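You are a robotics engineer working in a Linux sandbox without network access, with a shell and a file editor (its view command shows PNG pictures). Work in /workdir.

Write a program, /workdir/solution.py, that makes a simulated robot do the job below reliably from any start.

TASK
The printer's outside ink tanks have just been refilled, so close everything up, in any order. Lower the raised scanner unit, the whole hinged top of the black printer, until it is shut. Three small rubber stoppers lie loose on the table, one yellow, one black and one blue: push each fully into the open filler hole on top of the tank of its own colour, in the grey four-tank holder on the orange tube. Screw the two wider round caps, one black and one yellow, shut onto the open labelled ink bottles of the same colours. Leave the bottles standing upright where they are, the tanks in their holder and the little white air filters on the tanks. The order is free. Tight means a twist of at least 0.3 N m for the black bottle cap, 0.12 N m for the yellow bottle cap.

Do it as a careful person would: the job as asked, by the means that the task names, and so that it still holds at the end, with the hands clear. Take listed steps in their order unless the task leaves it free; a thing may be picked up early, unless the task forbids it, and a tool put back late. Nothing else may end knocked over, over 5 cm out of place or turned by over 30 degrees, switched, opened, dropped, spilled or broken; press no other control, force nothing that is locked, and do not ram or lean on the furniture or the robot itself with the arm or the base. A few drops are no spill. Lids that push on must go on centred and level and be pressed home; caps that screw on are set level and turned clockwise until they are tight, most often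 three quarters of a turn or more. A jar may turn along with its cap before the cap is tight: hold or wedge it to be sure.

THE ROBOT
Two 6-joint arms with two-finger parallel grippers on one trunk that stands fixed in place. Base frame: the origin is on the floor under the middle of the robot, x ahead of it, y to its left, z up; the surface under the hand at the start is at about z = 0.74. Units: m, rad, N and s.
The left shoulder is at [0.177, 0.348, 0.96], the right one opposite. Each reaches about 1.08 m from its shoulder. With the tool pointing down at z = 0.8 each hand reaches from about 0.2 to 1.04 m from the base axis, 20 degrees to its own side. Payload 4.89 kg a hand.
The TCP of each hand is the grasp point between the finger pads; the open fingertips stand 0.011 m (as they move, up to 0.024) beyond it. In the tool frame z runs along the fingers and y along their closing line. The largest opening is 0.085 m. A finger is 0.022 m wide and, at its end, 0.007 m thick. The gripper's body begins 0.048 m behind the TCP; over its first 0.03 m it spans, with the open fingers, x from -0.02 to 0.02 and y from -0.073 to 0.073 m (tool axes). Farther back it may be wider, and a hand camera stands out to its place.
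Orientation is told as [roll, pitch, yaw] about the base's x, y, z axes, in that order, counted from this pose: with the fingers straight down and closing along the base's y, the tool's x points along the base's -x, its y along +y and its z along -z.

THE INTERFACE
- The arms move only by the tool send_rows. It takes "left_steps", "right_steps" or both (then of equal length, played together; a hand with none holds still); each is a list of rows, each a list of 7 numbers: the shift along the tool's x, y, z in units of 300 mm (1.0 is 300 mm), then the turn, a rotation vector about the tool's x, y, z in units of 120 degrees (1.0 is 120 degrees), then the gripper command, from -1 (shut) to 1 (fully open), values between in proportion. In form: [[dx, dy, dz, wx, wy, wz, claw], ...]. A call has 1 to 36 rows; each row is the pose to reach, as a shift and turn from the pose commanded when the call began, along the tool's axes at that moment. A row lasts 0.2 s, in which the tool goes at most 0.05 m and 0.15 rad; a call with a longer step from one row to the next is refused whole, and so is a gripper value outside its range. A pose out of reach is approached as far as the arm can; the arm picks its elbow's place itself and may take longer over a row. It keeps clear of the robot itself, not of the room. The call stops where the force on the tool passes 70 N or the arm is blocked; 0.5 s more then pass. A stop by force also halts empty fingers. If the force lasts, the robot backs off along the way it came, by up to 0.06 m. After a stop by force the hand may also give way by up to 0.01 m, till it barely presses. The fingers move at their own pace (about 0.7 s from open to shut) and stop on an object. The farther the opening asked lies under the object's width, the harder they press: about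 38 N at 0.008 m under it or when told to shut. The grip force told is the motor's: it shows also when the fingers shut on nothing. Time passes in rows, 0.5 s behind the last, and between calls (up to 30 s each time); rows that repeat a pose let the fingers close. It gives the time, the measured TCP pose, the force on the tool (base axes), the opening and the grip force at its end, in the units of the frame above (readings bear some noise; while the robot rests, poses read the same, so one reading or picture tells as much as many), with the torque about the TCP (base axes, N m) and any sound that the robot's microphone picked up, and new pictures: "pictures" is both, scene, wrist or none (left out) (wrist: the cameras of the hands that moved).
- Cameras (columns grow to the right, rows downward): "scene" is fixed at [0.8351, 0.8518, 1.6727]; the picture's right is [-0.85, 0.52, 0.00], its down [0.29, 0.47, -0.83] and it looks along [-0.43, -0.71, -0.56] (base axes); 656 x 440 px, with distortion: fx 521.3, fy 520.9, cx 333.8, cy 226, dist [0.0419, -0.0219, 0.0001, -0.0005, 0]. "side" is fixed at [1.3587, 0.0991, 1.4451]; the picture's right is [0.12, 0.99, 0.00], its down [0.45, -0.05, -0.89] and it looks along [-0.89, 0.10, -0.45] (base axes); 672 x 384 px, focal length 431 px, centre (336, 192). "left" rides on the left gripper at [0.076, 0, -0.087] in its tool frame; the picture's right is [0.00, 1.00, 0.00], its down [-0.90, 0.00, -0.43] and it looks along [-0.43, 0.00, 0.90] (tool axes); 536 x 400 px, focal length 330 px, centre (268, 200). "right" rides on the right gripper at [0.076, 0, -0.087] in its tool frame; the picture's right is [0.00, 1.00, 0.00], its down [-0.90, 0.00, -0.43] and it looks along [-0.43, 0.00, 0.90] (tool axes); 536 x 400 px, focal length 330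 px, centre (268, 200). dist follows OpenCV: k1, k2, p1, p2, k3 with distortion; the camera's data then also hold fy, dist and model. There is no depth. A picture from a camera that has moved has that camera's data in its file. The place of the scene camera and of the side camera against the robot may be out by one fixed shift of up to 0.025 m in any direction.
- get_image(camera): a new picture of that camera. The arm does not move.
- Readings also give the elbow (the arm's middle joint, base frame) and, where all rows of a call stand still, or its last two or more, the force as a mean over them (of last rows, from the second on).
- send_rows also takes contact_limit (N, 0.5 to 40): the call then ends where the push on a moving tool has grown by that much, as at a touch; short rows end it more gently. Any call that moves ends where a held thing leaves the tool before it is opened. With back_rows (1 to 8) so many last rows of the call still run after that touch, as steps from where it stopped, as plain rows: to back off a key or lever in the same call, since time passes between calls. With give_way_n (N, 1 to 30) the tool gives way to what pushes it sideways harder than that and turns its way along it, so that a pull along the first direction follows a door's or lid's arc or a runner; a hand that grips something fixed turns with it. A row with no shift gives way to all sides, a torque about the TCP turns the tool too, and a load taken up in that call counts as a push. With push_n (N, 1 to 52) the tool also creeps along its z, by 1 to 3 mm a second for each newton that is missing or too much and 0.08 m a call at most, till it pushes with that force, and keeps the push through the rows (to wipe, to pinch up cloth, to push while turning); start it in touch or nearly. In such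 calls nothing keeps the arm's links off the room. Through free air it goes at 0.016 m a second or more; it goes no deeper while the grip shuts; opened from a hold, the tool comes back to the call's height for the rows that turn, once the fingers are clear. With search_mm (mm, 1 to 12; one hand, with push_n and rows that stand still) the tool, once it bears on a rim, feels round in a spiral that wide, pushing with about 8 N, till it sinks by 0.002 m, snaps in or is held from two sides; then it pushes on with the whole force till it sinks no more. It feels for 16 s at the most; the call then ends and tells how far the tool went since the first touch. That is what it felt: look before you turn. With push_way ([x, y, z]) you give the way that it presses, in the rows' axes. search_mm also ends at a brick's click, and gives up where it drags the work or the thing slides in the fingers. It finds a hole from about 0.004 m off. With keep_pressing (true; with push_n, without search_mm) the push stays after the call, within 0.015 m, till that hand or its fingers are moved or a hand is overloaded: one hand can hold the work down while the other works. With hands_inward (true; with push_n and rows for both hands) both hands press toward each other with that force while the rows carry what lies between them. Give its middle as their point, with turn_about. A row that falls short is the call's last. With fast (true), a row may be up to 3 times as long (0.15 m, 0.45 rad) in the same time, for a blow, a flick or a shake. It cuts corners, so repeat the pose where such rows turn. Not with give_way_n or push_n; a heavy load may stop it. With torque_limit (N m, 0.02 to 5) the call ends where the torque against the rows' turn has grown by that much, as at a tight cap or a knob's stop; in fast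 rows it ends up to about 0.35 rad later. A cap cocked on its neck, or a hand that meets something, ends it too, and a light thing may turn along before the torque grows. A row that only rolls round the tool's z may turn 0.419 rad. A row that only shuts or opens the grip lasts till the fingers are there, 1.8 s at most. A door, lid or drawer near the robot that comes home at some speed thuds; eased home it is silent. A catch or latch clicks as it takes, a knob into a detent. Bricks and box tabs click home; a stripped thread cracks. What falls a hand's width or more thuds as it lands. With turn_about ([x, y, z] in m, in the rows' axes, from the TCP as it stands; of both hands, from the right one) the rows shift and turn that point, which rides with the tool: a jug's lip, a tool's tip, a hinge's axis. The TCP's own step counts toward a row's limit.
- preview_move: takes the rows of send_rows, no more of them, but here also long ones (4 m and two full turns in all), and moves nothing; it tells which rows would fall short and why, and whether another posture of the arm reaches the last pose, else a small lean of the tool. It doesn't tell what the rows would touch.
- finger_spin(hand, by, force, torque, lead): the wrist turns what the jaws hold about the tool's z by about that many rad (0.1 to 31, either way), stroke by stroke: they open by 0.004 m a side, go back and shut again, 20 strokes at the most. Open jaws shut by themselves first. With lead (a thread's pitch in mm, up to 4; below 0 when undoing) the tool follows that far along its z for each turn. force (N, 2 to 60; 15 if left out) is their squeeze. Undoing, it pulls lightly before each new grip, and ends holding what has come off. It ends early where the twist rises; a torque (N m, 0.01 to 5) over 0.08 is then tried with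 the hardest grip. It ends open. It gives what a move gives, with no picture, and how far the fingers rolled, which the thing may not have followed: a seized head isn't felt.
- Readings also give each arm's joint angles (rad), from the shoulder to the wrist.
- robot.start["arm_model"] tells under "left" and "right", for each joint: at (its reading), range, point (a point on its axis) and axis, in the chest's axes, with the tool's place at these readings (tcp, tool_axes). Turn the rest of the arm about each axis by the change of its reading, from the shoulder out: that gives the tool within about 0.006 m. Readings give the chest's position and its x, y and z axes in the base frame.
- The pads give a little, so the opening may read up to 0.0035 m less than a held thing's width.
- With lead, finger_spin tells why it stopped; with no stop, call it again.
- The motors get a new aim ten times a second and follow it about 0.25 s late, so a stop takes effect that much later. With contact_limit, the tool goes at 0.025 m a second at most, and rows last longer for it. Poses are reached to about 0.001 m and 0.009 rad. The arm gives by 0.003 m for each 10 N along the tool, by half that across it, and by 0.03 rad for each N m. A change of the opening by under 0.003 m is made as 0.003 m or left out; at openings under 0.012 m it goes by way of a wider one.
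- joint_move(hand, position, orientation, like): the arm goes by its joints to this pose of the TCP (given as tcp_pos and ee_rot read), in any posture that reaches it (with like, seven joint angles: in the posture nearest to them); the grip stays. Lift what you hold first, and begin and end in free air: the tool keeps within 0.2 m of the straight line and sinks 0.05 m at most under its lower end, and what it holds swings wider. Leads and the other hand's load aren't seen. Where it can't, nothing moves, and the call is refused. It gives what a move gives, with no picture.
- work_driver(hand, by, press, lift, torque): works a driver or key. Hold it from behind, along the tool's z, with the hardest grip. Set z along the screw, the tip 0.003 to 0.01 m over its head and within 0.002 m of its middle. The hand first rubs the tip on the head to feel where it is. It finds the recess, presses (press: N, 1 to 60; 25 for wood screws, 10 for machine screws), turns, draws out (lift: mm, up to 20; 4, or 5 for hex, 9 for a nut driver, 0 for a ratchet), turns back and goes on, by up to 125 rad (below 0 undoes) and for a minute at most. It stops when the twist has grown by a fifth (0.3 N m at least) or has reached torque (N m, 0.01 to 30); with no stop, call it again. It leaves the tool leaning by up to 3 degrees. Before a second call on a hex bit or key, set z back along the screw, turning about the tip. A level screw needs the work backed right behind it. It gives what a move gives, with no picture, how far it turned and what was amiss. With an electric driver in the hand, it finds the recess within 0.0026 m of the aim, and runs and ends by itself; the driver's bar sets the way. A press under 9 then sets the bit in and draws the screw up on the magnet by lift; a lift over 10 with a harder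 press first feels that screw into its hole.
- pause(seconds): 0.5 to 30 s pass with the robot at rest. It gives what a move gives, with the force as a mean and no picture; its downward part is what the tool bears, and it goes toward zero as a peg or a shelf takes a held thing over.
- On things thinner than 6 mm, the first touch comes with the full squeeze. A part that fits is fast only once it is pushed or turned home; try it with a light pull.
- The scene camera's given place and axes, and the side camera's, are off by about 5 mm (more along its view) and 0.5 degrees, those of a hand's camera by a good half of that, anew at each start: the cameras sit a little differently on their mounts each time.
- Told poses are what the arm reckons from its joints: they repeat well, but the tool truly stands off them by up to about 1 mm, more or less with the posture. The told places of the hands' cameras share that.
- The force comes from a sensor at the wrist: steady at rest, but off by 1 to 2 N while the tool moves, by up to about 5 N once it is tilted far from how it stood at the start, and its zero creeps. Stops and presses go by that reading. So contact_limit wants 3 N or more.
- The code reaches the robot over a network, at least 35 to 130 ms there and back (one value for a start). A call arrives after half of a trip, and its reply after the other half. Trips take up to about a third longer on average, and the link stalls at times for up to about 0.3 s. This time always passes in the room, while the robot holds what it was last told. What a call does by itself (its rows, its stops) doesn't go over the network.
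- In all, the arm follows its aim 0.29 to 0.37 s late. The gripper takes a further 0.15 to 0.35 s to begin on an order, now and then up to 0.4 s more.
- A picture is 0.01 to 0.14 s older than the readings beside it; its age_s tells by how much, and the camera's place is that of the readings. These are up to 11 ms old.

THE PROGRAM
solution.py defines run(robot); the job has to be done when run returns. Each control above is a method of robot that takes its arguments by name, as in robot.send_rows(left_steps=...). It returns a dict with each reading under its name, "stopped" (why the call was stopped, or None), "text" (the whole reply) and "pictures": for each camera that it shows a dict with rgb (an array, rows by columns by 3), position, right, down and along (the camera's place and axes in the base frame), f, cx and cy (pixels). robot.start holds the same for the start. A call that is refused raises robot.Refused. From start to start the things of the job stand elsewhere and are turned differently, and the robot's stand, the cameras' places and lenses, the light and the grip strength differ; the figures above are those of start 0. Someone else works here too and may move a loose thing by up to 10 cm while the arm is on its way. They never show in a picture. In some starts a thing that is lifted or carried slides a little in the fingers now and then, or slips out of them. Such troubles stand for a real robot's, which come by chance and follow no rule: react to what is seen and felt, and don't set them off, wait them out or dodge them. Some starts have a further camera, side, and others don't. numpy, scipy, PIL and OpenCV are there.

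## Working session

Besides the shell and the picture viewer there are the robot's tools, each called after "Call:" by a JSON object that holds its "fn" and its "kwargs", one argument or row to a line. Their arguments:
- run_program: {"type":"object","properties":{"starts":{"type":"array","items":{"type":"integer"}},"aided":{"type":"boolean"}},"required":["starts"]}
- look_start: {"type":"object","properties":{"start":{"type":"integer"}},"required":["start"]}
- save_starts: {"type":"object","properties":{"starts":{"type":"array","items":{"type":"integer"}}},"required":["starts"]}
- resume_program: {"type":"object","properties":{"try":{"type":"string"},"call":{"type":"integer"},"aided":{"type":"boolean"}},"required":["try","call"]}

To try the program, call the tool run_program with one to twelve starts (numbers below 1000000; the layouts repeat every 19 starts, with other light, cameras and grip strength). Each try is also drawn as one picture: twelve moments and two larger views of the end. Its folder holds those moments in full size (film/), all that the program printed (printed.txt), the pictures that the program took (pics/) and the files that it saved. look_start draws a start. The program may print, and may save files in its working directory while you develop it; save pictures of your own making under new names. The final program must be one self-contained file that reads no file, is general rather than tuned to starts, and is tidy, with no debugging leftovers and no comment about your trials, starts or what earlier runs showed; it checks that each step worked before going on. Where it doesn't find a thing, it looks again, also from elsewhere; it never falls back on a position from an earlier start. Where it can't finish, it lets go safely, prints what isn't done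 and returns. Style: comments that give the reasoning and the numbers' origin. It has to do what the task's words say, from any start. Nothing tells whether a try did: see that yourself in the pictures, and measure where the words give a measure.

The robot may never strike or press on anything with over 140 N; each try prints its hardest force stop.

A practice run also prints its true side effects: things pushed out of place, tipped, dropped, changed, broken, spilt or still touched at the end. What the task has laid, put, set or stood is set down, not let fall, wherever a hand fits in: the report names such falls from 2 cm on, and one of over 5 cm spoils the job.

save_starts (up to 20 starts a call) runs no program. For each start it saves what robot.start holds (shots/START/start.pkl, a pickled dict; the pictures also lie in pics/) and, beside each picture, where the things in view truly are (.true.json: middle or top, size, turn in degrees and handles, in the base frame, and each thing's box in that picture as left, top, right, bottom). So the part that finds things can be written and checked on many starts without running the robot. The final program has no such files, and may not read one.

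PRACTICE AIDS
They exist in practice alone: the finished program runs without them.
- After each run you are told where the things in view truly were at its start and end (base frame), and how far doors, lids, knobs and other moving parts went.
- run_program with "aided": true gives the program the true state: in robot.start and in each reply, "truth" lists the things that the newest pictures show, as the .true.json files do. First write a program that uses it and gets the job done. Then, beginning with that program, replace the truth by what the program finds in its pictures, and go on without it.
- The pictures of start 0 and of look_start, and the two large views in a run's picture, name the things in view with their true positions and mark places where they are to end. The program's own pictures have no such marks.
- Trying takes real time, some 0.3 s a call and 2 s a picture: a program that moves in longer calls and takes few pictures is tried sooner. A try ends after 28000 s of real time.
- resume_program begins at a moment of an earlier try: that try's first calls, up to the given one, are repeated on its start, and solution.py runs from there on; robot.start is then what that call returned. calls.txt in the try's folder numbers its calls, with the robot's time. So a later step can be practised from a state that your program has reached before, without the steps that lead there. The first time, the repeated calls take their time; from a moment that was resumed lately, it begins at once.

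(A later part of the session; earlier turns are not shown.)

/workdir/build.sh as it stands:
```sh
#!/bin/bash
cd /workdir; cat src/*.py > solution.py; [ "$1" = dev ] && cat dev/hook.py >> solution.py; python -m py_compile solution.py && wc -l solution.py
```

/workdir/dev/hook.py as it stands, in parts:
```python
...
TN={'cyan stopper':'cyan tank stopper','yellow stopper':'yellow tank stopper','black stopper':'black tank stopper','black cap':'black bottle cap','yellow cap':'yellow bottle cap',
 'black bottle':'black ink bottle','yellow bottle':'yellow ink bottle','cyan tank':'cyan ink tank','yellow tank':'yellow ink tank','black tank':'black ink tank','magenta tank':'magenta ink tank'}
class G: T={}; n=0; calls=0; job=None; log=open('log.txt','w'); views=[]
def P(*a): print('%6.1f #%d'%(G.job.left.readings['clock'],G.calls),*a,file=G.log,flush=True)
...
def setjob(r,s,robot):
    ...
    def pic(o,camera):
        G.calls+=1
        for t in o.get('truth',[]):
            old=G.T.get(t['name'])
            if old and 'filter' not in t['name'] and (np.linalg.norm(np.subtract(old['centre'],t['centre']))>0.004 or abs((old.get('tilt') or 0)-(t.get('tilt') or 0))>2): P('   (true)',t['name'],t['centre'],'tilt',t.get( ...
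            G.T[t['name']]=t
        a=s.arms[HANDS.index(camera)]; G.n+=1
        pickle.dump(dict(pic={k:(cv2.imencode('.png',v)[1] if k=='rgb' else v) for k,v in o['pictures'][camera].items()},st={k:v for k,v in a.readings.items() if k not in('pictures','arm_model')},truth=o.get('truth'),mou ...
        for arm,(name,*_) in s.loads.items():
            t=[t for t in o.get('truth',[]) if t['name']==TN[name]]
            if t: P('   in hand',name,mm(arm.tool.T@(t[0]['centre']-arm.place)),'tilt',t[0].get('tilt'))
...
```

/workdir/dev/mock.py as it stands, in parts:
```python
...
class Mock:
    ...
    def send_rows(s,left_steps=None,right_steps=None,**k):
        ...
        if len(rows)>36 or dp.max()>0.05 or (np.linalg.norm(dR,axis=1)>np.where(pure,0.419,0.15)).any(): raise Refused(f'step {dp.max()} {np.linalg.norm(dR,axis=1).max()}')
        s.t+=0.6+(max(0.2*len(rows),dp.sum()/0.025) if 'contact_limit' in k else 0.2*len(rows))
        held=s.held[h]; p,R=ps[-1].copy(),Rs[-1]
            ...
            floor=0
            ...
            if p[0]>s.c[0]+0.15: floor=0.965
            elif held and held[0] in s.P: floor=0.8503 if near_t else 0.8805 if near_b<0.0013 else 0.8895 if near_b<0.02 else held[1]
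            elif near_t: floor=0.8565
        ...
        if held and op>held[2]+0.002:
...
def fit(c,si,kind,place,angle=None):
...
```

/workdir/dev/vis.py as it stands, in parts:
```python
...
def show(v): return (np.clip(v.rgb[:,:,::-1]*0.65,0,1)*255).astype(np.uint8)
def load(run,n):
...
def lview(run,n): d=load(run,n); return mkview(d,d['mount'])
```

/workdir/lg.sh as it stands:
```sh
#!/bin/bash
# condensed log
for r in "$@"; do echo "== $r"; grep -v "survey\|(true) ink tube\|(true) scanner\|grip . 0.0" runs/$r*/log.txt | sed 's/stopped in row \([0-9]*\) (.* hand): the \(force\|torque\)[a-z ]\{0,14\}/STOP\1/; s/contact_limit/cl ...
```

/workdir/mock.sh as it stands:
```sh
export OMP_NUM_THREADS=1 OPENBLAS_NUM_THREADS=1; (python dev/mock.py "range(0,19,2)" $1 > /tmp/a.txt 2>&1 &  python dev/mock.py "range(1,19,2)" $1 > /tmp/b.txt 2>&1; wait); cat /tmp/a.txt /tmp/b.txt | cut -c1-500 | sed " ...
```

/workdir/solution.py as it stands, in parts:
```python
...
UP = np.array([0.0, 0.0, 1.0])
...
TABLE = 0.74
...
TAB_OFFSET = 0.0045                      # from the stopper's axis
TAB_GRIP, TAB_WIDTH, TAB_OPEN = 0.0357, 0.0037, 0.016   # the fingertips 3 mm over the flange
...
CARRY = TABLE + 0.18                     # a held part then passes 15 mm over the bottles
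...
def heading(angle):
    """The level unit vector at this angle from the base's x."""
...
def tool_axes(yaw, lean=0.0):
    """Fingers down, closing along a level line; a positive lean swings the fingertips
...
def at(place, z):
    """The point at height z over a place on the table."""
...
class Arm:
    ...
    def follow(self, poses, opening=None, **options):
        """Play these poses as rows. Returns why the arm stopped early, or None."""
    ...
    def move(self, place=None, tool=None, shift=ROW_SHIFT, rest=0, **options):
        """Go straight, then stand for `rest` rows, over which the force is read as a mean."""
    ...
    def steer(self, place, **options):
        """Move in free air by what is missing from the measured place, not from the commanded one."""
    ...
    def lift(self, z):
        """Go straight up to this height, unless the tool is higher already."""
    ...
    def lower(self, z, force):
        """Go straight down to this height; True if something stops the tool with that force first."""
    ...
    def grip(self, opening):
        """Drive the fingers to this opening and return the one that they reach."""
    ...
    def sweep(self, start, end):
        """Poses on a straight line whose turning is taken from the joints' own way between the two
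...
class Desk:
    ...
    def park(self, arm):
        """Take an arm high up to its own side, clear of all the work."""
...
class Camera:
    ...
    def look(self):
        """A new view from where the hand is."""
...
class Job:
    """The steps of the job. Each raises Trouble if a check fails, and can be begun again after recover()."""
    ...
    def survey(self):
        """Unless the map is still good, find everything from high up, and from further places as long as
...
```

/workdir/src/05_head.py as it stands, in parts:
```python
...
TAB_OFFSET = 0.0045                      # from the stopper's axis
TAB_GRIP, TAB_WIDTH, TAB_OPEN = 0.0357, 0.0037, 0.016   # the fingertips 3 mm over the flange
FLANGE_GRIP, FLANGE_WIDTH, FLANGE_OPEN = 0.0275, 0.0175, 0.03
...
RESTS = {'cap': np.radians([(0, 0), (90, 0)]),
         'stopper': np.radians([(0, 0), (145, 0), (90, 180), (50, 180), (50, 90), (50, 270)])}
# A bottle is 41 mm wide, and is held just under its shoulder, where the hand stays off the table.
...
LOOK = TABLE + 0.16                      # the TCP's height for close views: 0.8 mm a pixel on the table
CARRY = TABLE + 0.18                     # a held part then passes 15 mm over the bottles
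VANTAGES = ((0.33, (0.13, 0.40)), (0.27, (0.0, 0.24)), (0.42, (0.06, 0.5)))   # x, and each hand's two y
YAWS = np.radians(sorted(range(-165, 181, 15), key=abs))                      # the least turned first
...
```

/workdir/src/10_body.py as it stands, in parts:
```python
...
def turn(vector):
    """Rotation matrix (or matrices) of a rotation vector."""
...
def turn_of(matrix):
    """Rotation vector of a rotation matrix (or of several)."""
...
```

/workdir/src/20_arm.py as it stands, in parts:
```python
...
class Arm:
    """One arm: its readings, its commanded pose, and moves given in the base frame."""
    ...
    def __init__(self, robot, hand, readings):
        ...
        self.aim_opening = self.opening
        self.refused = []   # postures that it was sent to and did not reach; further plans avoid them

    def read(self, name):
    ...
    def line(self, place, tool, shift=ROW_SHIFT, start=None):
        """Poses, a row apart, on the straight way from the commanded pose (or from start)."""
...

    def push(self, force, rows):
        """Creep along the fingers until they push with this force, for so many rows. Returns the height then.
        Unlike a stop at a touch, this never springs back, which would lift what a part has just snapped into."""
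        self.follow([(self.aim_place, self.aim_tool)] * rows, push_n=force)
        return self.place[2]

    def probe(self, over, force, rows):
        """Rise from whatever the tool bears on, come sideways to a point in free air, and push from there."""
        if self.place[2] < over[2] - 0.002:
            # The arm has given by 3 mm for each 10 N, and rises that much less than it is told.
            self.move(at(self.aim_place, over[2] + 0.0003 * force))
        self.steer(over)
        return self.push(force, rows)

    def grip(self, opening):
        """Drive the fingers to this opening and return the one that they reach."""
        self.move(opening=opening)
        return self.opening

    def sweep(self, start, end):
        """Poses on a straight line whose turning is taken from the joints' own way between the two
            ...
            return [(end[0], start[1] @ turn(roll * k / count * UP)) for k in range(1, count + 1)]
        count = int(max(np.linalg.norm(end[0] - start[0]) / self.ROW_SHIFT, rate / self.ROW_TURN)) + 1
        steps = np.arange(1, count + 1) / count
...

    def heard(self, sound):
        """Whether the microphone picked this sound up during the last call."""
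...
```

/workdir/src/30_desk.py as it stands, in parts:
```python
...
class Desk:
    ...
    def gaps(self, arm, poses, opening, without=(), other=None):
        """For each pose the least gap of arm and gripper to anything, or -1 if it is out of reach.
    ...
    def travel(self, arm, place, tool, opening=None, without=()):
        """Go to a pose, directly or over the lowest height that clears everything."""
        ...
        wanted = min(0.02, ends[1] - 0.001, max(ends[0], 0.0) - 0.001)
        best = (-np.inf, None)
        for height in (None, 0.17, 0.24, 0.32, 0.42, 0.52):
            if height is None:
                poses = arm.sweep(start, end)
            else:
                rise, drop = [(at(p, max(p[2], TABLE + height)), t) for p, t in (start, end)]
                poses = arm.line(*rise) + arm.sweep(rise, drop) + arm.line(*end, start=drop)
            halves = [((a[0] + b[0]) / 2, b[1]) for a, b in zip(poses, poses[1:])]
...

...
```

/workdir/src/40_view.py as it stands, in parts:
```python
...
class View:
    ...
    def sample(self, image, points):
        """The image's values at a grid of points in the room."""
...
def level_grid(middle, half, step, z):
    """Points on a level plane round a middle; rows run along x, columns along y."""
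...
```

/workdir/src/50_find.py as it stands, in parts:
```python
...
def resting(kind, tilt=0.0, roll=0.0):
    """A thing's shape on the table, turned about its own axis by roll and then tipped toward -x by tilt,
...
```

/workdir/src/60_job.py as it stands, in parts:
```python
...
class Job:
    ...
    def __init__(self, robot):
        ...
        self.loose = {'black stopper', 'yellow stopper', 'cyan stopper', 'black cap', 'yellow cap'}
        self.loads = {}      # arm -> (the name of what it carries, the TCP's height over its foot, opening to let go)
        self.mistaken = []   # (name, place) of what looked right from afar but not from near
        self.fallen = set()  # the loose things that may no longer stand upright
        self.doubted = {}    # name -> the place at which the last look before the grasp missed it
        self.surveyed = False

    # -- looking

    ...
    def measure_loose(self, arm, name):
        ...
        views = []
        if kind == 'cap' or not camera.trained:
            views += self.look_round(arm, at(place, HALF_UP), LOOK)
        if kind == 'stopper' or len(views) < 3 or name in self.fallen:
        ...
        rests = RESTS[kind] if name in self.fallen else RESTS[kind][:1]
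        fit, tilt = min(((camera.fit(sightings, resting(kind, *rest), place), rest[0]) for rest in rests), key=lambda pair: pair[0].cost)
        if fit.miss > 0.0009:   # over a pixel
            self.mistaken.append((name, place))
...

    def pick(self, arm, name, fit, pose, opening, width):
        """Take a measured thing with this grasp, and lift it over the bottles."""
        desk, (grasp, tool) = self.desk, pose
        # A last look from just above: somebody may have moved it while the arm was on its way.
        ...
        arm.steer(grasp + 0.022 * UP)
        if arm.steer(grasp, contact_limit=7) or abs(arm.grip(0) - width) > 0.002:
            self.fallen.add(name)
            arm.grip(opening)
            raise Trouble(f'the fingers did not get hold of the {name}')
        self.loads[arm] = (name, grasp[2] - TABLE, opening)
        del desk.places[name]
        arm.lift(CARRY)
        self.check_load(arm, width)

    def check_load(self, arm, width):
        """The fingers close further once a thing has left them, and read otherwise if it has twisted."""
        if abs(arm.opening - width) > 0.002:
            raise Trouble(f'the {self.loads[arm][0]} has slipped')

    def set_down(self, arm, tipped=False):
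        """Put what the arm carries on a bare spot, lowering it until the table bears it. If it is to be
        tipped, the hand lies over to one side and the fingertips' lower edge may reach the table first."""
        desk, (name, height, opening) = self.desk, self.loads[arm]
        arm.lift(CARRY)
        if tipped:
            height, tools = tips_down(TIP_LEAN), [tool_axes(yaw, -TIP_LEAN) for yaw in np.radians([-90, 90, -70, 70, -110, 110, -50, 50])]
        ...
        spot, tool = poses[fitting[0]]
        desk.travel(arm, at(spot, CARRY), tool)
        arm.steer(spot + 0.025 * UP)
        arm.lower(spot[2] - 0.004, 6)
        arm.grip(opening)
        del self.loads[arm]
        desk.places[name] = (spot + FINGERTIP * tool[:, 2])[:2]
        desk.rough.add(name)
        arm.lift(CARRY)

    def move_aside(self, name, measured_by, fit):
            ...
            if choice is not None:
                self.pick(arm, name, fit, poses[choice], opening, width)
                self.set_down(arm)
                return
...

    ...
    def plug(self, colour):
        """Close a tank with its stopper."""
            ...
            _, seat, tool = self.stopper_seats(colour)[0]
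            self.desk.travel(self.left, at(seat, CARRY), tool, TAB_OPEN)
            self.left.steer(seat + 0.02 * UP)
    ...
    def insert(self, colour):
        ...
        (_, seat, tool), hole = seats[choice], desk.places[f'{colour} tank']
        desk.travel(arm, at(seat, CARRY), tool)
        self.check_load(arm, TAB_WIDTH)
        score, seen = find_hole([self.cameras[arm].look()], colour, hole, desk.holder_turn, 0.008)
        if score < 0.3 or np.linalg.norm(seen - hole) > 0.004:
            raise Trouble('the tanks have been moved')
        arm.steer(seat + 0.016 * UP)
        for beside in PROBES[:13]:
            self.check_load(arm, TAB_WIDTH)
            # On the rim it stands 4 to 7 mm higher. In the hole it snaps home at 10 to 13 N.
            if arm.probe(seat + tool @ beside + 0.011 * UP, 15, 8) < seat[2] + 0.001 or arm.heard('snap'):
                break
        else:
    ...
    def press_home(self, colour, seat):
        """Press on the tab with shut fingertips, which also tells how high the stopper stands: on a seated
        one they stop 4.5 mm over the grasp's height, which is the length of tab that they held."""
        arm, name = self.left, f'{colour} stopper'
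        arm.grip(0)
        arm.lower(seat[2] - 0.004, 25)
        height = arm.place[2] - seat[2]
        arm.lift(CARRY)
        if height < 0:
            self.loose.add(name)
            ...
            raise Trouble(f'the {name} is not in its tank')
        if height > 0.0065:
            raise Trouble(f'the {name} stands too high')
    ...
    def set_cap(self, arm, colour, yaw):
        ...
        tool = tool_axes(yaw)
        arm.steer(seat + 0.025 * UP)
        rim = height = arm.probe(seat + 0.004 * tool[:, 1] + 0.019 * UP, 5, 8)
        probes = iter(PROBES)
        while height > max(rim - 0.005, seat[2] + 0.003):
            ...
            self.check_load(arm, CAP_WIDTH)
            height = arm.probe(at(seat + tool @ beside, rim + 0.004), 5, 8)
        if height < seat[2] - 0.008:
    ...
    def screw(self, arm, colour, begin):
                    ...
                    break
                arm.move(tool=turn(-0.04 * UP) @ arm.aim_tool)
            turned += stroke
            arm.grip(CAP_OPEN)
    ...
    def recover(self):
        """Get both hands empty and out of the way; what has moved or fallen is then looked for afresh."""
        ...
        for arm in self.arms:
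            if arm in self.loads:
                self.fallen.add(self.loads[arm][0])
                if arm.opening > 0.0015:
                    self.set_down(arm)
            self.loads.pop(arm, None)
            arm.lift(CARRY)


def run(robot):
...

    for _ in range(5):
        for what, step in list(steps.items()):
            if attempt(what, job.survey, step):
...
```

View /workdir/v/a.png

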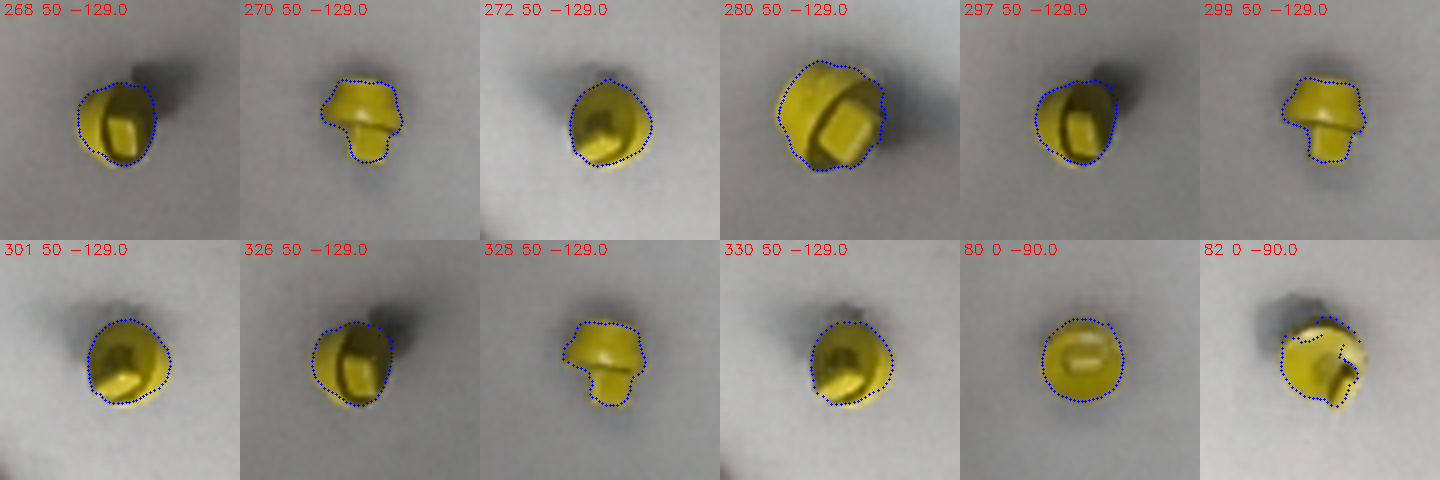

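```bash
cd /workdir && cat > dev/x33.py <<'E'
def _run(robot):
    """repeated carries by the tab, deep and shallow"""
    job=Job(robot); job.survey(); desk=job.desk; arm=job.left; cam=job.cameras[arm]
    desk.park(job.arms[1])
    A0={'cyan stopper':-0.785,'black stopper':-2.356,'yellow stopper':2.356}
    names=list(A0); home={n:np.array(G.T[TN[n]]['centre'][:2]) for n in names}
    for i,h in enumerate([0.0334]*12+[0.0357]*12):
        ok=[n for n in names if G.T[TN[n]]['tilt']<3 and G.T[TN[n]]['centre'][2]<0.75 and G.T[TN[n]]['centre'][2]>0.74]
        if not ok: break
        name=ok[i%len(ok)]
        def pose():
            t=G.T[TN[name]]; a=A0[name]+np.radians(t['yaw']+90)
            y=min((a+np.pi/2,a-np.pi/2),key=lambda y:-np.cos(y)); y=(y+np.pi)%(2*np.pi)-np.pi
            return at(t['centre'],TABLE+h)+TAB_OFFSET*heading(a)+[-0.0003,0.0007,0],tool_axes(y)
        g,tool=pose(); arm.follow(arm.sweep((arm.aim_place,arm.aim_tool),(at(g,TABLE+0.17),tool)),TAB_OPEN)
        cam.look()
        if G.T[TN[name]]['tilt']>3: continue
        g,tool=pose(); arm.move(g+0.022*UP,tool); arm.steer(g,contact_limit=7); w=arm.grip(0)
        job.loads[arm]=(name,h,TAB_OPEN); P('CYCLE',i,name,h,w)
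        r=arm.move(at(arm.aim_place,CARRY)) or arm.move(arm.aim_place+[-0.03,0.15,0]) or arm.move(at(g,CARRY),rest=1)
        cam.look()
        if not r:
            arm.steer(g+0.015*UP); arm.lower(g[2]-0.002,5)
        arm.grip(TAB_OPEN); job.loads.pop(arm); arm.lift(CARRY)
        if r: arm.move(at(arm.aim_place,TABLE+0.45)); cam.look()
E
cat src/*.py dev/hook.py dev/x33.py > solution.py
```

```text
(no output)
```

Call:
{"fn": "run_program", "kwargs": {
  "starts": [26],
  "aided": true
}}

```text
start 26: the program ran to its end; ended at 298 s after 233 calls; force stops 0; side effects: black tank/cap on the floor; picture: runs/033_start26/film.png
truly, at the start (base frame, m): scanner unit middle [1.054, 0.29, 0.987], turned to 31.3 degrees (shut 0.0, open 50.0); cyan tank stopper middle [0.43, 0.0, 0.748], turned -90.0 degrees; cyan ink tank middle [0.653, -0.002, 0.782], turned -90.0 degrees; yellow tank stopper middle [0.47, 0.07, 0.748], turned -90.0 degrees; yellow ink tank middle [0.608, 0.042, 0.782], turned -90.0 degrees; black tank stopper middle [0.49, -0.06, 0.748], turned -90.0 degrees; black ink tank middle [0.608, -0.002, 0.782], turned -90.0 degrees; black ink bottle middle [0.458, -0.35, 0.801], turned 18.0 degrees; yellow ink bottle middle [0.515, 0.231, 0.801], turned 26.0 degrees
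truly, at the end (base frame, m): scanner unit middle [1.054, 0.29, 0.987], turned to 31.3 degrees (shut 0.0, open 50.0); cyan tank stopper middle [0.422, 0.011, 0.745], turned -166.0 degrees; cyan ink tank middle [0.653, -0.002, 0.782], turned -90.0 degrees; yellow tank stopper middle [0.472, 0.072, 0.748], turned -108.0 degrees; yellow ink tank middle [0.608, 0.042, 0.782], turned -90.0 degrees; black tank stopper middle [-0.093, 0.954, 0.005], turned 120.0 degrees; black ink tank middle [0.608, -0.002, 0.782], turned -90.0 degrees; black ink bottle middle [0.458, -0.35, 0.801], turned 18.0 degrees; yellow ink bottle middle [0.515, 0.231, 0.801], turned 26.0 degrees; air filter middle [0.619, 0.032, 0.83], turned -90.0 degrees; air filter middle [0.619, 0.008, 0.83], turned -90.0 degrees; air filter middle [0.641, 0.032, 0.83], turned -90.0 degrees; air filter middle [0.641, 0.008, 0.83], turned -90.0 degrees; magenta tank stopper middle [0.653, 0.042, 0.825], turned -90.0 degrees; yellow bottle cap middle [0.41, 0.2, 0.748], turned -90.0 degrees; magenta ink tank middle [0.653, 0.042, 0.782], turned -90.0 degrees
truly, parts that move: scanner unit turns from 0 (shut) to 50 (open) degrees: 31.3 at the start, 31.3 to 31.3 on the way, 31.3 at the end
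```

```bash
cd /workdir; ./lg.sh 033 | grep "CYCLE\|in hand\|held\|Error\|tilt [1-9][0-9]" | cut -c1-130
```

```text
 25.6 #16 CYCLE 0 cyan stopper 0.0334 0.0036
 30.3 #20 in hand cyan stopper [-0.3, 4.3, 27.7] tilt 3
 41.4 #29 CYCLE 1 yellow stopper 0.0334 0.0036
 46.0 #33 in hand yellow stopper [0.7, -4.6, 25.4] tilt 1
 57.4 #42 CYCLE 2 cyan stopper 0.0334 0.0036
 58.8 #43 l {} [ 0.4322 -0.0014 0.9177] yaw 0.70 F [ 0.5 -0.1 0. ] Tz -0.03 op 0.0 stopped in row 4 (left hand): the held thing le
 58.8 #44 (true) cyan tank stopper [0.422, 0.011, 0.745] tilt 145 [0.731, 0.76]
 58.8 #44 in hand cyan stopper [-0.9, 16.4, 172.7] tilt 145
 68.9 #52 CYCLE 3 yellow stopper 0.0334 0.0036
 73.6 #56 in hand yellow stopper [0.8, -4.1, 25.2] tilt 1
 87.0 #65 CYCLE 4 black stopper 0.0334 0.004
 90.2 #67 l {} [0.4568 0.088 0.9197] yaw -0.79 F [ 0. -0.4 0.2] Tz 0.0 op 0.0 stopped in row 4 (left hand): the held thing left th
 90.2 #68 (true) black tank stopper [0.451, 0.083, 0.758] tilt 36 [0.744, 0.773]
 90.2 #68 in hand black stopper [1.2, -7.3, 161.7] tilt 36
 101.3 #76 CYCLE 5 yellow stopper 0.0334 0.0
 106.0 #80 in hand yellow stopper [1.4, -6.0, 171.4] tilt 0
 118.2 #89 CYCLE 6 black stopper 0.0334 0.0036
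 122.8 #93 in hand black stopper [0.1, 3.6, 25.4] tilt 0
 135.3 #102 CYCLE 7 yellow stopper 0.0334 0.0
 139.9 #106 in hand yellow stopper [0.2, -6.4, 172.4] tilt 0
 152.1 #115 CYCLE 8 black stopper 0.0334 0.0036
 156.8 #119 in hand black stopper [-0.0, 3.7, 28.1] tilt 1
 168.9 #128 CYCLE 9 yellow stopper 0.0334 0.0
 173.6 #132 in hand yellow stopper [-1.2, -4.9, 171.7] tilt 0
 185.5 #141 CYCLE 10 black stopper 0.0334 0.0
 186.5 #142 l {} [0.4521 0.084 0.8507] yaw -0.13 F [ 0.5 -0.2 -0.4] Tz -0.02 op 0.0 stopped in row 3 (left hand): the held thing l
 186.5 #143 in hand black stopper [-0.2, 3.7, 102.7] tilt 0
 197.7 #152 CYCLE 11 yellow stopper 0.0334 0.0
 202.4 #156 in hand yellow stopper [0.1, -4.9, 172.0] tilt 0
 214.1 #165 CYCLE 12 black stopper 0.0357 0.0036
 218.8 #169 in hand black stopper [-0.6, 4.4, 27.0] tilt 1
 231.0 #178 CYCLE 13 yellow stopper 0.0357 0.0
 232.1 #179 l {} [0.4658 0.0761 0.8593] yaw 0.59 F [ 0. -0.3 0.6] Tz -0.01 op 0.0 stopped in row 3 (left hand): the held thing lef
 232.1 #180 in hand yellow stopper [-0.4, -5.0, 111.3] tilt 0
 243.6 #189 CYCLE 14 black stopper 0.0357 0.0
 248.3 #193 in hand black stopper [-2.5, 2.8, 172.0] tilt 0
 260.6 #202 CYCLE 15 yellow stopper 0.0357 0.0
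 261.7 #203 l {} [0.4665 0.0767 0.8595] yaw 0.57 F [ 0. 0.4 -0.3] Tz 0.0 op 0.0 stopped in row 3 (left hand): the held thing left 
 261.7 #204 in hand yellow stopper [1.0, -4.7, 111.5] tilt 0
 272.9 #213 CYCLE 16 black stopper 0.0357 0.004
 277.4 #216 l {} [0.4514 0.0864 0.9201] yaw -0.03 F [0.4 0.4 0. ] Tz 0.0 op 0.0 stopped in row 5 (left hand): the held thing left 
 277.4 #217 (true) black tank stopper [0.014, 0.368, 0.014] tilt 104 [-0.001, 0.028]
 277.4 #217 in hand black stopper [447.7, 263.4, 906.5] tilt 104
 280.6 #220 (true) black tank stopper [-0.093, 0.954, 0.005] tilt 145 [-0.009, 0.02]
 287.2 #225 CYCLE 17 yellow stopper 0.0357 0.0036
 291.9 #229 in hand yellow stopper [-0.3, -4.7, 26.3] tilt 1
```

```bash
cd /workdir && sed 's/  */ /g' runs/033_start26/log.txt | awk '$1>68 && $1<204' | cut -c1-150 | grep -v "ink tube"
```

```text
 68.9 #52 grip l 0 -> 0.0036 [0.4668 0.0748 0.7736] [ 0.5 -0.7 3.5]
 68.9 #52 CYCLE 3 yellow stopper 0.0334 0.0036
 73.6 #56 (true) yellow tank stopper [0.469, 0.071, 0.894] tilt 1 [0.886, 0.903]
 73.6 #56 in hand yellow stopper [0.8, -4.1, 25.2] tilt 1
 76.8 #58 l {'contact_limit': 5} [0.4667 0.0753 0.7735] yaw 0.70 F [ 0.6 -0.2 0.3] Tz 0.01 op 0.0036 stopped in row 1 (left hand): the force on the to
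 78.1 #59 grip l 0.016 -> 0.016 [0.4666 0.0753 0.7735] [ 0.1 -0.2 0. ]
 82.7 #62 (true) yellow tank stopper [0.469, 0.072, 0.748] tilt 0 [0.74, 0.757]
 85.7 #64 l {'contact_limit': 7} [ 0.4865 -0.0626 0.7734] yaw -0.79 F [1. 0.4 1.1] Tz 0.01 op 0.016 
 87.0 #65 grip l 0 -> 0.004 [ 0.4864 -0.0626 0.7733] [1.2 0.3 0.7]
 87.0 #65 CYCLE 4 black stopper 0.0334 0.004
 90.2 #67 l {} [0.4568 0.088 0.9197] yaw -0.79 F [ 0. -0.4 0.2] Tz 0.0 op 0.0 stopped in row 4 (left hand): the held thing left th heard: thud
 90.2 #68 (true) black tank stopper [0.451, 0.083, 0.758] tilt 36 [0.744, 0.773]
 90.2 #68 in hand black stopper [1.2, -7.3, 161.7] tilt 36
 91.6 #69 grip l 0.016 -> 0.016 [0.4568 0.088 0.9197] [ 0.1 -0.3 0.1]
 93.7 #71 (true) black tank stopper [0.453, 0.088, 0.748] tilt 0 [0.74, 0.757]
 99.9 #75 l {'contact_limit': 7} [0.4661 0.0761 0.7805] yaw 0.61 F [ 0.3 -0.5 1.5] Tz 0.01 op 0.016 stopped in row 1 (left hand): the force on the too
 101.3 #76 grip l 0 -> 0.0 [0.466 0.0761 0.7805] [ 0.3 -0.2 0. ]
 101.3 #76 CYCLE 5 yellow stopper 0.0334 0.0
 106.0 #80 in hand yellow stopper [1.4, -6.0, 171.4] tilt 0
 108.8 #82 l {'contact_limit': 5} [0.4659 0.0764 0.7802] yaw 0.61 F [ 0.4 -0.1 0.8] Tz 0.0 op 0.0 stopped in row 1 (left hand): the force on the tool 
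 110.1 #83 grip l 0.016 -> 0.016 [0.4663 0.0761 0.7817] [-0.3 -0.3 3.8]
 116.7 #88 l {'contact_limit': 7} [0.4516 0.0845 0.7733] yaw -0.29 F [0.4 0. 1.5] Tz 0.02 op 0.016 
 118.2 #89 grip l 0 -> 0.0036 [0.4516 0.0845 0.7735] [0.6 0.3 1. ]
 118.2 #89 CYCLE 6 black stopper 0.0334 0.0036
 122.8 #93 (true) black tank stopper [0.452, 0.087, 0.894] tilt 0 [0.886, 0.903]
 122.8 #93 in hand black stopper [0.1, 3.6, 25.4] tilt 0
 125.9 #95 l {'contact_limit': 5} [0.4518 0.0849 0.7734] yaw -0.29 F [0.6 0.1 0.6] Tz -0.01 op 0.0036 stopped in row 1 (left hand): the force on the t
 127.2 #96 grip l 0.016 -> 0.016 [0.4518 0.0849 0.7735] [0.7 0.3 0.7]
 130.7 #99 (true) black tank stopper [0.453, 0.088, 0.748] tilt 0 [0.74, 0.757]
 133.8 #101 l {'contact_limit': 7} [0.4662 0.0765 0.7803] yaw 0.61 F [0.5 0.1 1.1] Tz 0.0 op 0.016 stopped in row 1 (left hand): the force on the tool
 135.3 #102 grip l 0 -> 0.0 [0.4661 0.0766 0.7803] [0.9 0.2 0.1]
 135.3 #102 CYCLE 7 yellow stopper 0.0334 0.0
 139.9 #106 in hand yellow stopper [0.2, -6.4, 172.4] tilt 0
 142.7 #108 l {'contact_limit': 5} [0.4658 0.077 0.7804] yaw 0.61 F [0.4 0.4 1.1] Tz 0.01 op 0.0 stopped in row 1 (left hand): the force on the tool 
 144.0 #109 grip l 0.016 -> 0.016 [0.4666 0.076 0.7818] [ 0.6 -0.1 3.6]
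 150.7 #114 l {'contact_limit': 7} [0.4521 0.0841 0.7731] yaw -0.21 F [0.7 0.2 2. ] Tz 0.0 op 0.016 
 152.1 #115 grip l 0 -> 0.0036 [0.452 0.0845 0.773 ] [0.2 2. 3.3]
 152.1 #115 CYCLE 8 black stopper 0.0334 0.0036
 156.8 #119 (true) black tank stopper [0.453, 0.088, 0.891] tilt 1 [0.883, 0.9]
 156.8 #119 in hand black stopper [-0.0, 3.7, 28.1] tilt 1
 159.7 #121 l {'contact_limit': 5} [0.4519 0.0837 0.7762] yaw -0.21 F [0. 0.1 1.5] Tz -0.01 op 0.0036 stopped in row 1 (left hand): the force on the t
 161.0 #122 grip l 0.016 -> 0.016 [0.4519 0.0837 0.7762] [0.2 0.3 0.5]
 164.6 #125 (true) black tank stopper [0.453, 0.088, 0.748] tilt 0 [0.74, 0.757]
 167.7 #127 l {'contact_limit': 7} [0.466 0.0769 0.7808] yaw 0.61 F [0.3 0. 0.8] Tz 0.0 op 0.016 stopped in row 1 (left hand): the force on the tool 
 168.9 #128 grip l 0 -> 0.0 [0.4659 0.077 0.7809] [ 0.5 -0.2 0.2]
 168.9 #128 CYCLE 9 yellow stopper 0.0334 0.0
 173.6 #132 in hand yellow stopper [-1.2, -4.9, 171.7] tilt 0
 176.4 #134 l {'contact_limit': 5} [0.4663 0.0771 0.7802] yaw 0.61 F [0.5 0.5 2.5] Tz 0.0 op 0.0 stopped in row 1 (left hand): the force on the tool 
 177.7 #135 grip l 0.016 -> 0.0157 [0.4667 0.077 0.7807] [ 2.1 -0.7 2.9]
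 184.2 #140 l {'contact_limit': 7} [0.4521 0.0838 0.7791] yaw -0.13 F [ 0.1 -0.1 0. ] Tz -0.01 op 0.016 stopped in row 1 (left hand): the force on the
 185.5 #141 grip l 0 -> 0.0 [0.4519 0.0841 0.7801] [ 0.4 -1. 2.6]
 185.5 #141 CYCLE 10 black stopper 0.0334 0.0
 186.5 #142 l {} [0.4521 0.084 0.8507] yaw -0.13 F [ 0.5 -0.2 -0.4] Tz -0.02 op 0.0 stopped in row 3 (left hand): the held thing left th
 186.5 #143 in hand black stopper [-0.2, 3.7, 102.7] tilt 0
 187.9 #144 grip l 0.016 -> 0.016 [0.4521 0.084 0.8511] [ 0.4 -0.4 -0.2]
 196.4 #151 l {'contact_limit': 7} [0.4658 0.0759 0.7804] yaw 0.59 F [ 0.3 -0.3 1.6] Tz 0.0 op 0.016 stopped in row 1 (left hand): the force on the to
 197.7 #152 grip l 0 -> 0.0 [0.4657 0.0759 0.7805] [ 0.4 -0.4 0. ]
 197.7 #152 CYCLE 11 yellow stopper 0.0334 0.0
 202.4 #156 in hand yellow stopper [0.1, -4.9, 172.0] tilt 0
```

```bash
cd /workdir && ls runs/033_start26 | head; python - <<'E'
exec(open('/workdir/dev/vis.py').read())
run='032_start24'
ns=sorted(int(f[-7:-4]) for f in glob.glob(f'/workdir/runs/{run}/x_*.pkl'))[:4]
g=level_grid((0.55,0),(0.4,0.7),0.001,TABLE)[::-1,::-1].copy()
ims=[]
for n in ns:
    v=lview(run,n); ims.append(v.sample(show(v),g))
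im=np.vstack([np.hstack([cv2.resize(i,None,fx=.55,fy=.55,interpolation=cv2.INTER_AREA) for i in r]) for r in (ims[:2],ims[2:])])
cv2.imwrite('/workdir/v/a.png',im)
E
```

```text
calls.txt
film
film.png
log.txt
pics
printed.txt
solution.py
x_003.pkl
x_005.pkl
x_008.pkl
```

View /workdir/v/a.png

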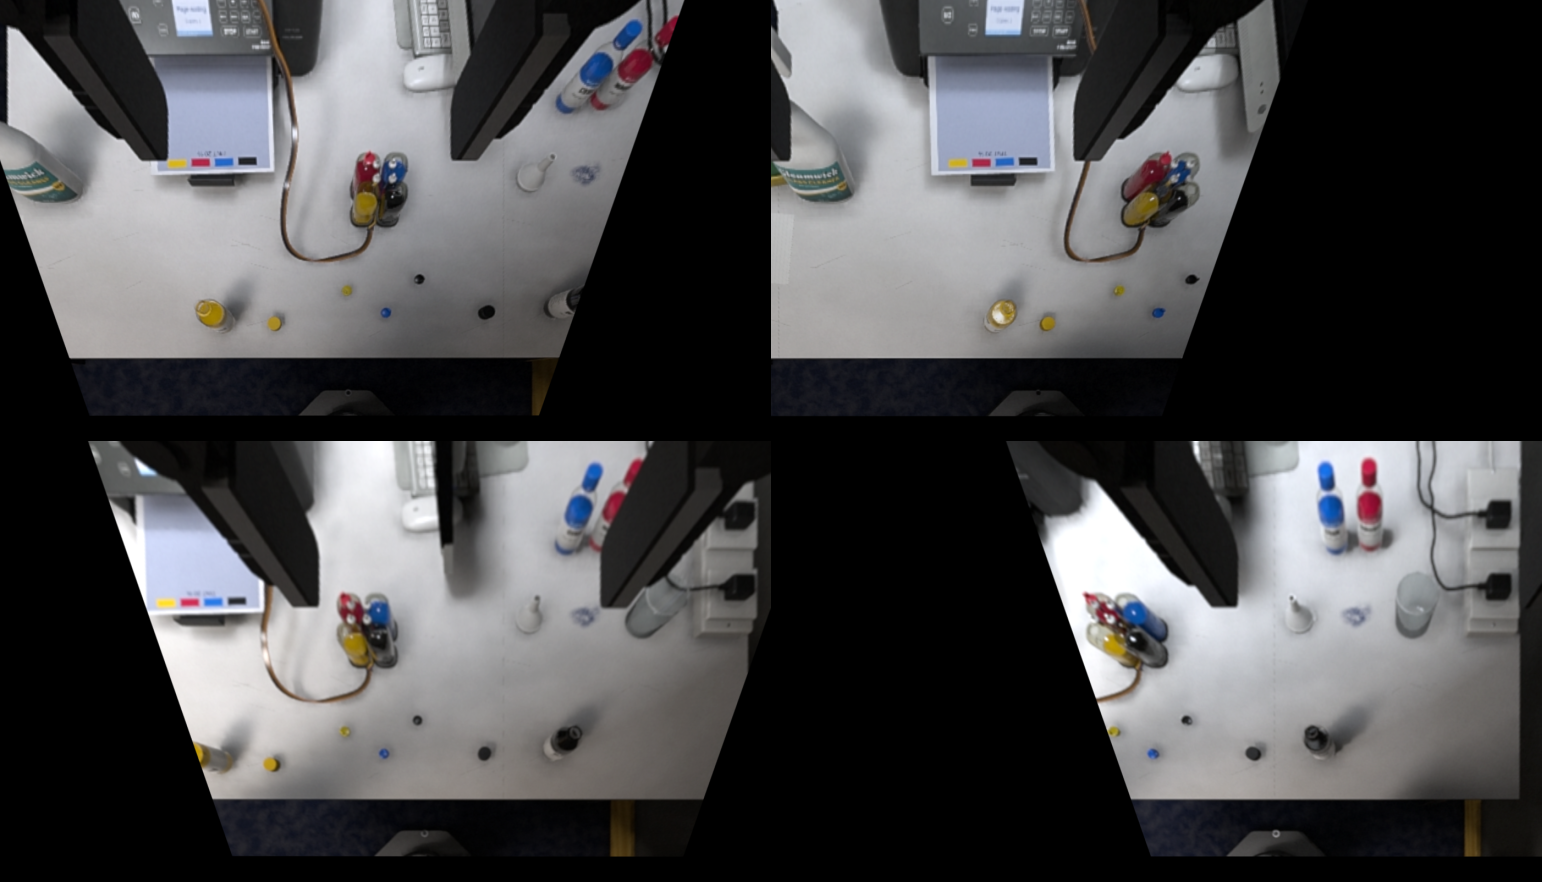

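View /workdir/start0/pics/000_scene.png

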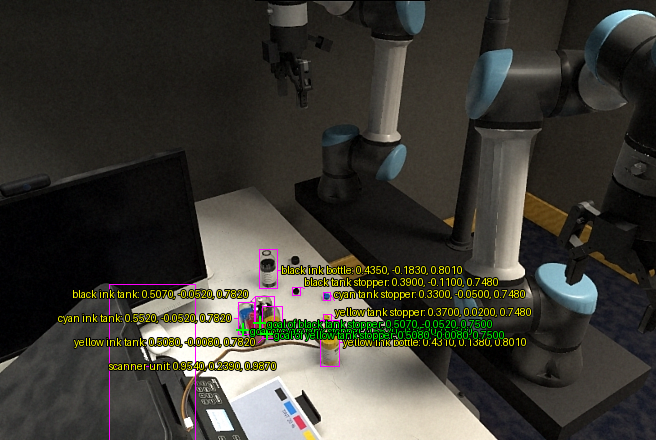

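```bash
cd /workdir && cat > dev/ed.py <<'E'
def sub(path, pairs):
    s=open(path).read()
    for a,b in pairs:
        assert s.count(a)==1,(path,a,s.count(a))
        s=s.replace(a,b)
    open(path,'w').write(s)
E
python - <<'E'
exec(open('dev/ed.py').read())
sub('src/05_head.py',[
("0.0357, 0.0037, 0.016   # the fingertips 3 mm over the flange","0.0337, 0.0037, 0.016   # the fingertips 1 mm over the flange"),
("np.radians([(0, 0), (145, 0), (90, 180), (50, 180), (50, 90), (50, 270)])}","np.radians([(0, 0), (145, 0), (90, 180)] + [(50, roll) for roll in range(0, 360, 45)])}"),
("""CARRY = TABLE + 0.18                     # a held part then passes 15 mm over the bottles
""","""CARRY = TABLE + 0.18                     # a held part then passes 20 mm over the bottles,
OVER_TANKS = TABLE + 0.155               # and a stopper 20 mm over the filters
"""),
])
s=open('src/20_arm.py').read()
a=s.index('    def push(self'); b=s.index('    def grip(self')
s=s[:a]+'''    def push(self, force, rows):
        """Creep along the fingers until they push with this force, for so many rows.
        Unlike a stop at a touch, this never springs back, which would lift what a part has just snapped into."""
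        self.follow([(self.aim_place, self.aim_tool)] * rows, push_n=force)

    def probe(self, over, force, floor):
        """Rise from whatever the tool bears on, come sideways to a point in free air, and push from there
        until something snaps, or the tool sinks no more or is under the floor. Returns its height then."""
        if self.place[2] < over[2] - 0.002:
            # The arm has given by 3 mm for each 10 N, and rises that much less than it is told.
            self.move(at(self.aim_place, over[2] + 0.0003 * force))
        self.steer(over)
        for _ in range(8):
            before = self.place[2]
            self.push(force, 6)
            if self.heard('snap') or not floor < self.place[2] < before - 0.0005:
                break
        return self.place[2]

'''+s[b:]
open('src/20_arm.py','w').write(s)
sub('src/20_arm.py',[
("    def sweep(self, start, end):","    def sweep(self, start, end, shift=ROW_SHIFT):"),
("np.linalg.norm(end[0] - start[0]) / self.ROW_SHIFT,","np.linalg.norm(end[0] - start[0]) / shift,"),
("""        self.refused = []""","""        self.load = None    # what it carries: its name, the TCP's height over its foot, the opening to let go
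        self.refused = []"""),
])
sub('src/30_desk.py',[
("""        best = (-np.inf, None)
        for height in (None, 0.17, 0.24, 0.32, 0.42, 0.52):
            if height is None:
                poses = arm.sweep(start, end)
""","""        best = (-np.inf, None)
        shift = arm.ROW_SHIFT / 2 if arm.load else arm.ROW_SHIFT   # so that a part that slips is not thrown
        for height in (None, 0.1, 0.14, 0.17, 0.24, 0.32, 0.42, 0.52):
            if height is None:
                poses = arm.sweep(start, end, shift)
"""),
("arm.sweep(rise, drop) +","arm.sweep(rise, drop, shift) +"),
])
sub('src/60_job.py',[
("""        self.loads = {}      # arm -> (the name of what it carries, the TCP's height over its foot, opening to let go)
""",""),
("""        self.surveyed = False

    # -- looking""","""        self.missed = {}     # name -> the place and tilt that were assumed when the fingers last missed it
        self.surveyed = False

    # -- looking"""),
("""        if kind == 'cap' or not camera.trained:
""","""        if kind == 'cap' or not camera.trained or name in self.fallen:
"""),
("""        fit, tilt = min(((camera.fit(sightings, resting(kind, *rest), place), rest[0]) for rest in rests), key=lambda pair: pair[0].cost)
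""","""        fit, tilt = min(((camera.fit(sightings, resting(kind, *rest), place), rest[0]) for rest in rests), key=lambda pair: pair[0].cost)
"""),
('''    def pick(self, arm, name, fit, pose, opening, width):
        """Take a measured thing with this grasp, and lift it over the bottles."""
''','''    def pick(self, arm, name, fit, pose, opening, width, leeway=0.002):
        """Take a measured thing with this grasp, which may end up higher by the leeway, and lift it off."""
'''),
("""        if arm.steer(grasp, contact_limit=7) or abs(arm.grip(0) - width) > 0.002:
""","""        arm.steer(grasp, contact_limit=7)
        if arm.place[2] > grasp[2] + leeway or abs(arm.grip(0) - width) > 0.002:
"""),
("""        self.loads[arm] = (name, grasp[2] - TABLE, opening)
        del desk.places[name]
        arm.lift(CARRY)
""","""        arm.load = (name, grasp[2] - TABLE, opening)
        del desk.places[name]
        arm.lift(grasp[2] + 0.035)
"""),
("{self.loads[arm][0]} has slipped","{arm.load[0]} has slipped"),
("""self.desk, self.loads[arm]
        arm.lift(CARRY)
""","""self.desk, arm.load
"""),
("""        desk.travel(arm, at(spot, CARRY), tool)
        arm.steer(spot + 0.025 * UP)
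        arm.lower(spot[2] - 0.004, 6)
        arm.grip(opening)
        del self.loads[arm]
""","""        desk.travel(arm, spot + 0.035 * UP, tool)
        arm.lower(spot[2] - 0.004, 6)
        arm.grip(opening)
        arm.load = None
"""),
("""                self.pick(arm, name, fit, poses[choice], opening, width)
                self.set_down(arm)""","""                self.pick(arm, name, fit, poses[choice], opening, width, leeway=0.007)
                self.set_down(arm)"""),
("""        self.pick(arm, name, fit, poses[choice], opening, width)
        self.set_down(arm, tipped""","""        self.pick(arm, name, fit, poses[choice], opening, width, leeway=0.007)
        self.set_down(arm, tipped"""),
("self.desk.travel(self.left, at(seat, CARRY), tool, TAB_OPEN)","self.desk.travel(self.left, at(seat, OVER_TANKS), tool, TAB_OPEN)"),
("""        desk.travel(arm, at(seat, CARRY), tool)
        self.check_load(arm, TAB_WIDTH)
""","""        # Rubber bounces, so it is not raised near the table's edge, but 15 cm from the holder if there is room.
        way = at(desk.holder, arm.aim_place[2]) - arm.aim_place
        inland = arm.aim_place + way * (1 - 0.15 / np.linalg.norm(way))
        if np.linalg.norm(way) > 0.18 and desk.gaps(arm, arm.line(inland, arm.aim_tool, 0.01), TAB_WIDTH).min() > 0.02:
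            desk.travel(arm, inland, arm.aim_tool)
        desk.travel(arm, at(seat, OVER_TANKS), tool)
        self.check_load(arm, TAB_WIDTH)
"""),
("""        arm.steer(seat + 0.016 * UP)
""",""),
("""            # On the rim it stands 4 to 7 mm higher. In the hole it snaps home at 10 to 13 N.
            if arm.probe(seat + tool @ beside + 0.011 * UP, 15, 8) < seat[2] + 0.001 or arm.heard('snap'):
""","""            # On the rim it stands 4 to 7 mm higher, and more if it has slid. In the hole it snaps home at 10 to 13 N.
            if arm.probe(seat + tool @ beside + 0.015 * UP, 15, seat[2] - 0.002) < seat[2] + 0.001 or arm.heard('snap'):
"""),
("""        del self.loads[arm]
        self.loose.remove(name)
        arm.steer(seat + 0.02 * UP)""","""        arm.load = None
        self.loose.remove(name)
        arm.steer(seat + 0.02 * UP)"""),
("they stop 4.5 mm over","they stop 6.5 mm over"),
("""        arm.lower(seat[2] - 0.004, 25)""","""        arm.lower(seat[2] - 0.002, 25)"""),
("        if height < 0:","        if height < 0.002:"),
("height > 0.0065:","height > 0.0085:"),
("""        rim = height = arm.probe(seat + 0.004 * tool[:, 1] + 0.019 * UP, 5, 8)
""","""        rim = height = arm.probe(seat + 0.004 * tool[:, 1] + 0.019 * UP, 7, seat[2] - 0.008)
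"""),
("""        arm.steer(seat + 0.025 * UP)
        rim =""","""        rim ="""),
("rim + 0.004), 5, 8)","rim + 0.004), 7, seat[2] - 0.008)"),
("""        del self.loads[arm]
        self.loose.remove(name)
        arm.lift(CARRY)""","""        arm.load = None
        self.loose.remove(name)
        arm.lift(CARRY)"""),
("""            if arm in self.loads:
                self.fallen.add(self.loads[arm][0])
                if arm.opening > 0.0015:
                    self.set_down(arm)
            self.loads.pop(arm, None)
            arm.lift(CARRY)
""","""            arm.lift(CARRY)
            if arm.load:
                self.fallen.add(arm.load[0])
                if arm.opening > 0.0015:
                    self.set_down(arm)
                arm.load = None
"""),
("""        self.missed = {}     # name -> the place and tilt that were assumed when the fingers last missed it
""",""),
("    for _ in range(5):\n        for what","    for _ in range(10):\n        for what"),
("""                arm.move(tool=turn(-0.04 * UP) @ arm.aim_tool)
""","""                arm.move(tool=turn(-0.04 * UP) @ arm.aim_tool, **(push if twist < 0.05 else {}))
"""),
])
sub('dev/hook.py',[("for arm,(name,*_) in s.loads.items():","for arm,name in [(a_,a_.load[0]) for a_ in s.arms if a_.load]:")])
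E
grep -n "loads" src/*.py; sed -i 's/floor=0.8503 if near_t/floor=0.8483 if near_t/' dev/mock.py; ./build.sh; bash mock.sh
```

```text
1426 solution.py
0: t 396 pics 49 cpu 4 ok []
2: t 432 pics 59 cpu 4 ok ['aside yellow stopper']
4: t 432 pics 56 cpu 4 ok ['aside black cap']
6: t 448 pics 59 cpu 4 ok ['aside cyan stopper']
8: t 502 pics 73 cpu 5 ok ['aside black stopper', 'aside yellow stopper', 'aside yellow cap']
10: t 397 pics 49 cpu 4 ok []
12: t 397 pics 49 cpu 4 ok []
14: t 402 pics 49 cpu 4 ok []
16: t 424 pics 59 cpu 4 ok ['aside yellow stopper']
18: t 433 pics 56 cpu 5 ok ['aside black cap']
1: t 439 pics 56 cpu 5 ok ['aside black cap']
3: t 396 pics 49 cpu 4 ok []
5: t 396 pics 49 cpu 4 ok []
7: t 394 pics 49 cpu 4 ok []
9: t 400 pics 49 cpu 3 ok []
11: t 397 pics 49 cpu 4 ok []
13: t 427 pics 59 cpu 4 ok ['aside yellow stopper']
15: t 402 pics 49 cpu 4 ok []
17: t 426 pics 56 cpu 4 ok ['aside yellow cap']
```

```bash
cd /workdir && python - <<'E'
exec(open('dev/ed.py').read())
sub('src/30_desk.py',[
("""        shift = arm.ROW_SHIFT / 2 if arm.load else arm.ROW_SHIFT   # so that a part that slips is not thrown
        for height in (None, 0.1, 0.14, 0.17, 0.24, 0.32, 0.42, 0.52):
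""","""        shift = arm.ROW_SHIFT / 2 if arm.load else arm.ROW_SHIFT   # so that a part that slips is not thrown
        # A load hangs up to 1 cm past the fingertips, so from or to a tight corner it goes over everything.
        low = () if arm.load and wanted < 0.02 else (None, 0.1, 0.14)
        for height in (*low, CARRY - TABLE, 0.24, 0.32, 0.42, 0.52):
"""),
])
E
./build.sh; bash mock.sh | grep -v " ok " ; cat > dev/x34.py <<'E'
def _run(robot):
    """the stoppers only, with drops at random moments of the carry"""
    job=Job(robot); rng=np.random.default_rng(int(robot.start['left_tcp_pos'][0]*1e4)+SEED); left={'n':{}}
    f0=Arm.follow
    def follow(a,poses,opening=None,**k):
        if a.load and 'stopper' in a.load[0] and a.load[1]==left.get('h',a.load[1]) and a.load[1]>0.032 and not k and poses[-1][0][2]>0.89 and a.place[2]<0.85 and left['n'].get(a.load[0],0)<DROPS:
            left['n'][a.load[0]]=left['n'].get(a.load[0],0)+1
            i=rng.integers(1,max(2,len(poses)-3)); P('DROP at row',i,'of',len(poses),poses[i][0])
            claws=[-1.0]*i+[-0.75]*3
            part=poses[:i+3]; claws=claws[:len(part)]
            rows=[[*map(float,a.aim_tool.T@(p-a.aim_place)/0.3),*map(float,turn_of(a.aim_tool.T@t)/np.radians(120)),c] for (p,t),c in zip(part,claws)]
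            a.readings.update(robot.send_rows(left_steps=rows)); a.aim_place,a.aim_tool=a.place,a.tool; a.aim_opening=0.01; f0(a,[(a.aim_place,a.aim_tool)],0)
            return 'the held thing left the tool'
        return f0(a,poses,opening,**k)
    Arm.follow=follow
    steps=['cyan','black','yellow']
    for _ in range(DROPS+4):
        for c in list(steps):
            try: job.survey(); job.plug(c); steps.remove(c)
            except Trouble as e:
                try: job.recover()
                except Trouble as e: pass
    print('left',steps)
SEED=0; DROPS=2
E
./build.sh dev
```

```text
1428 solution.py
1498 solution.py
```

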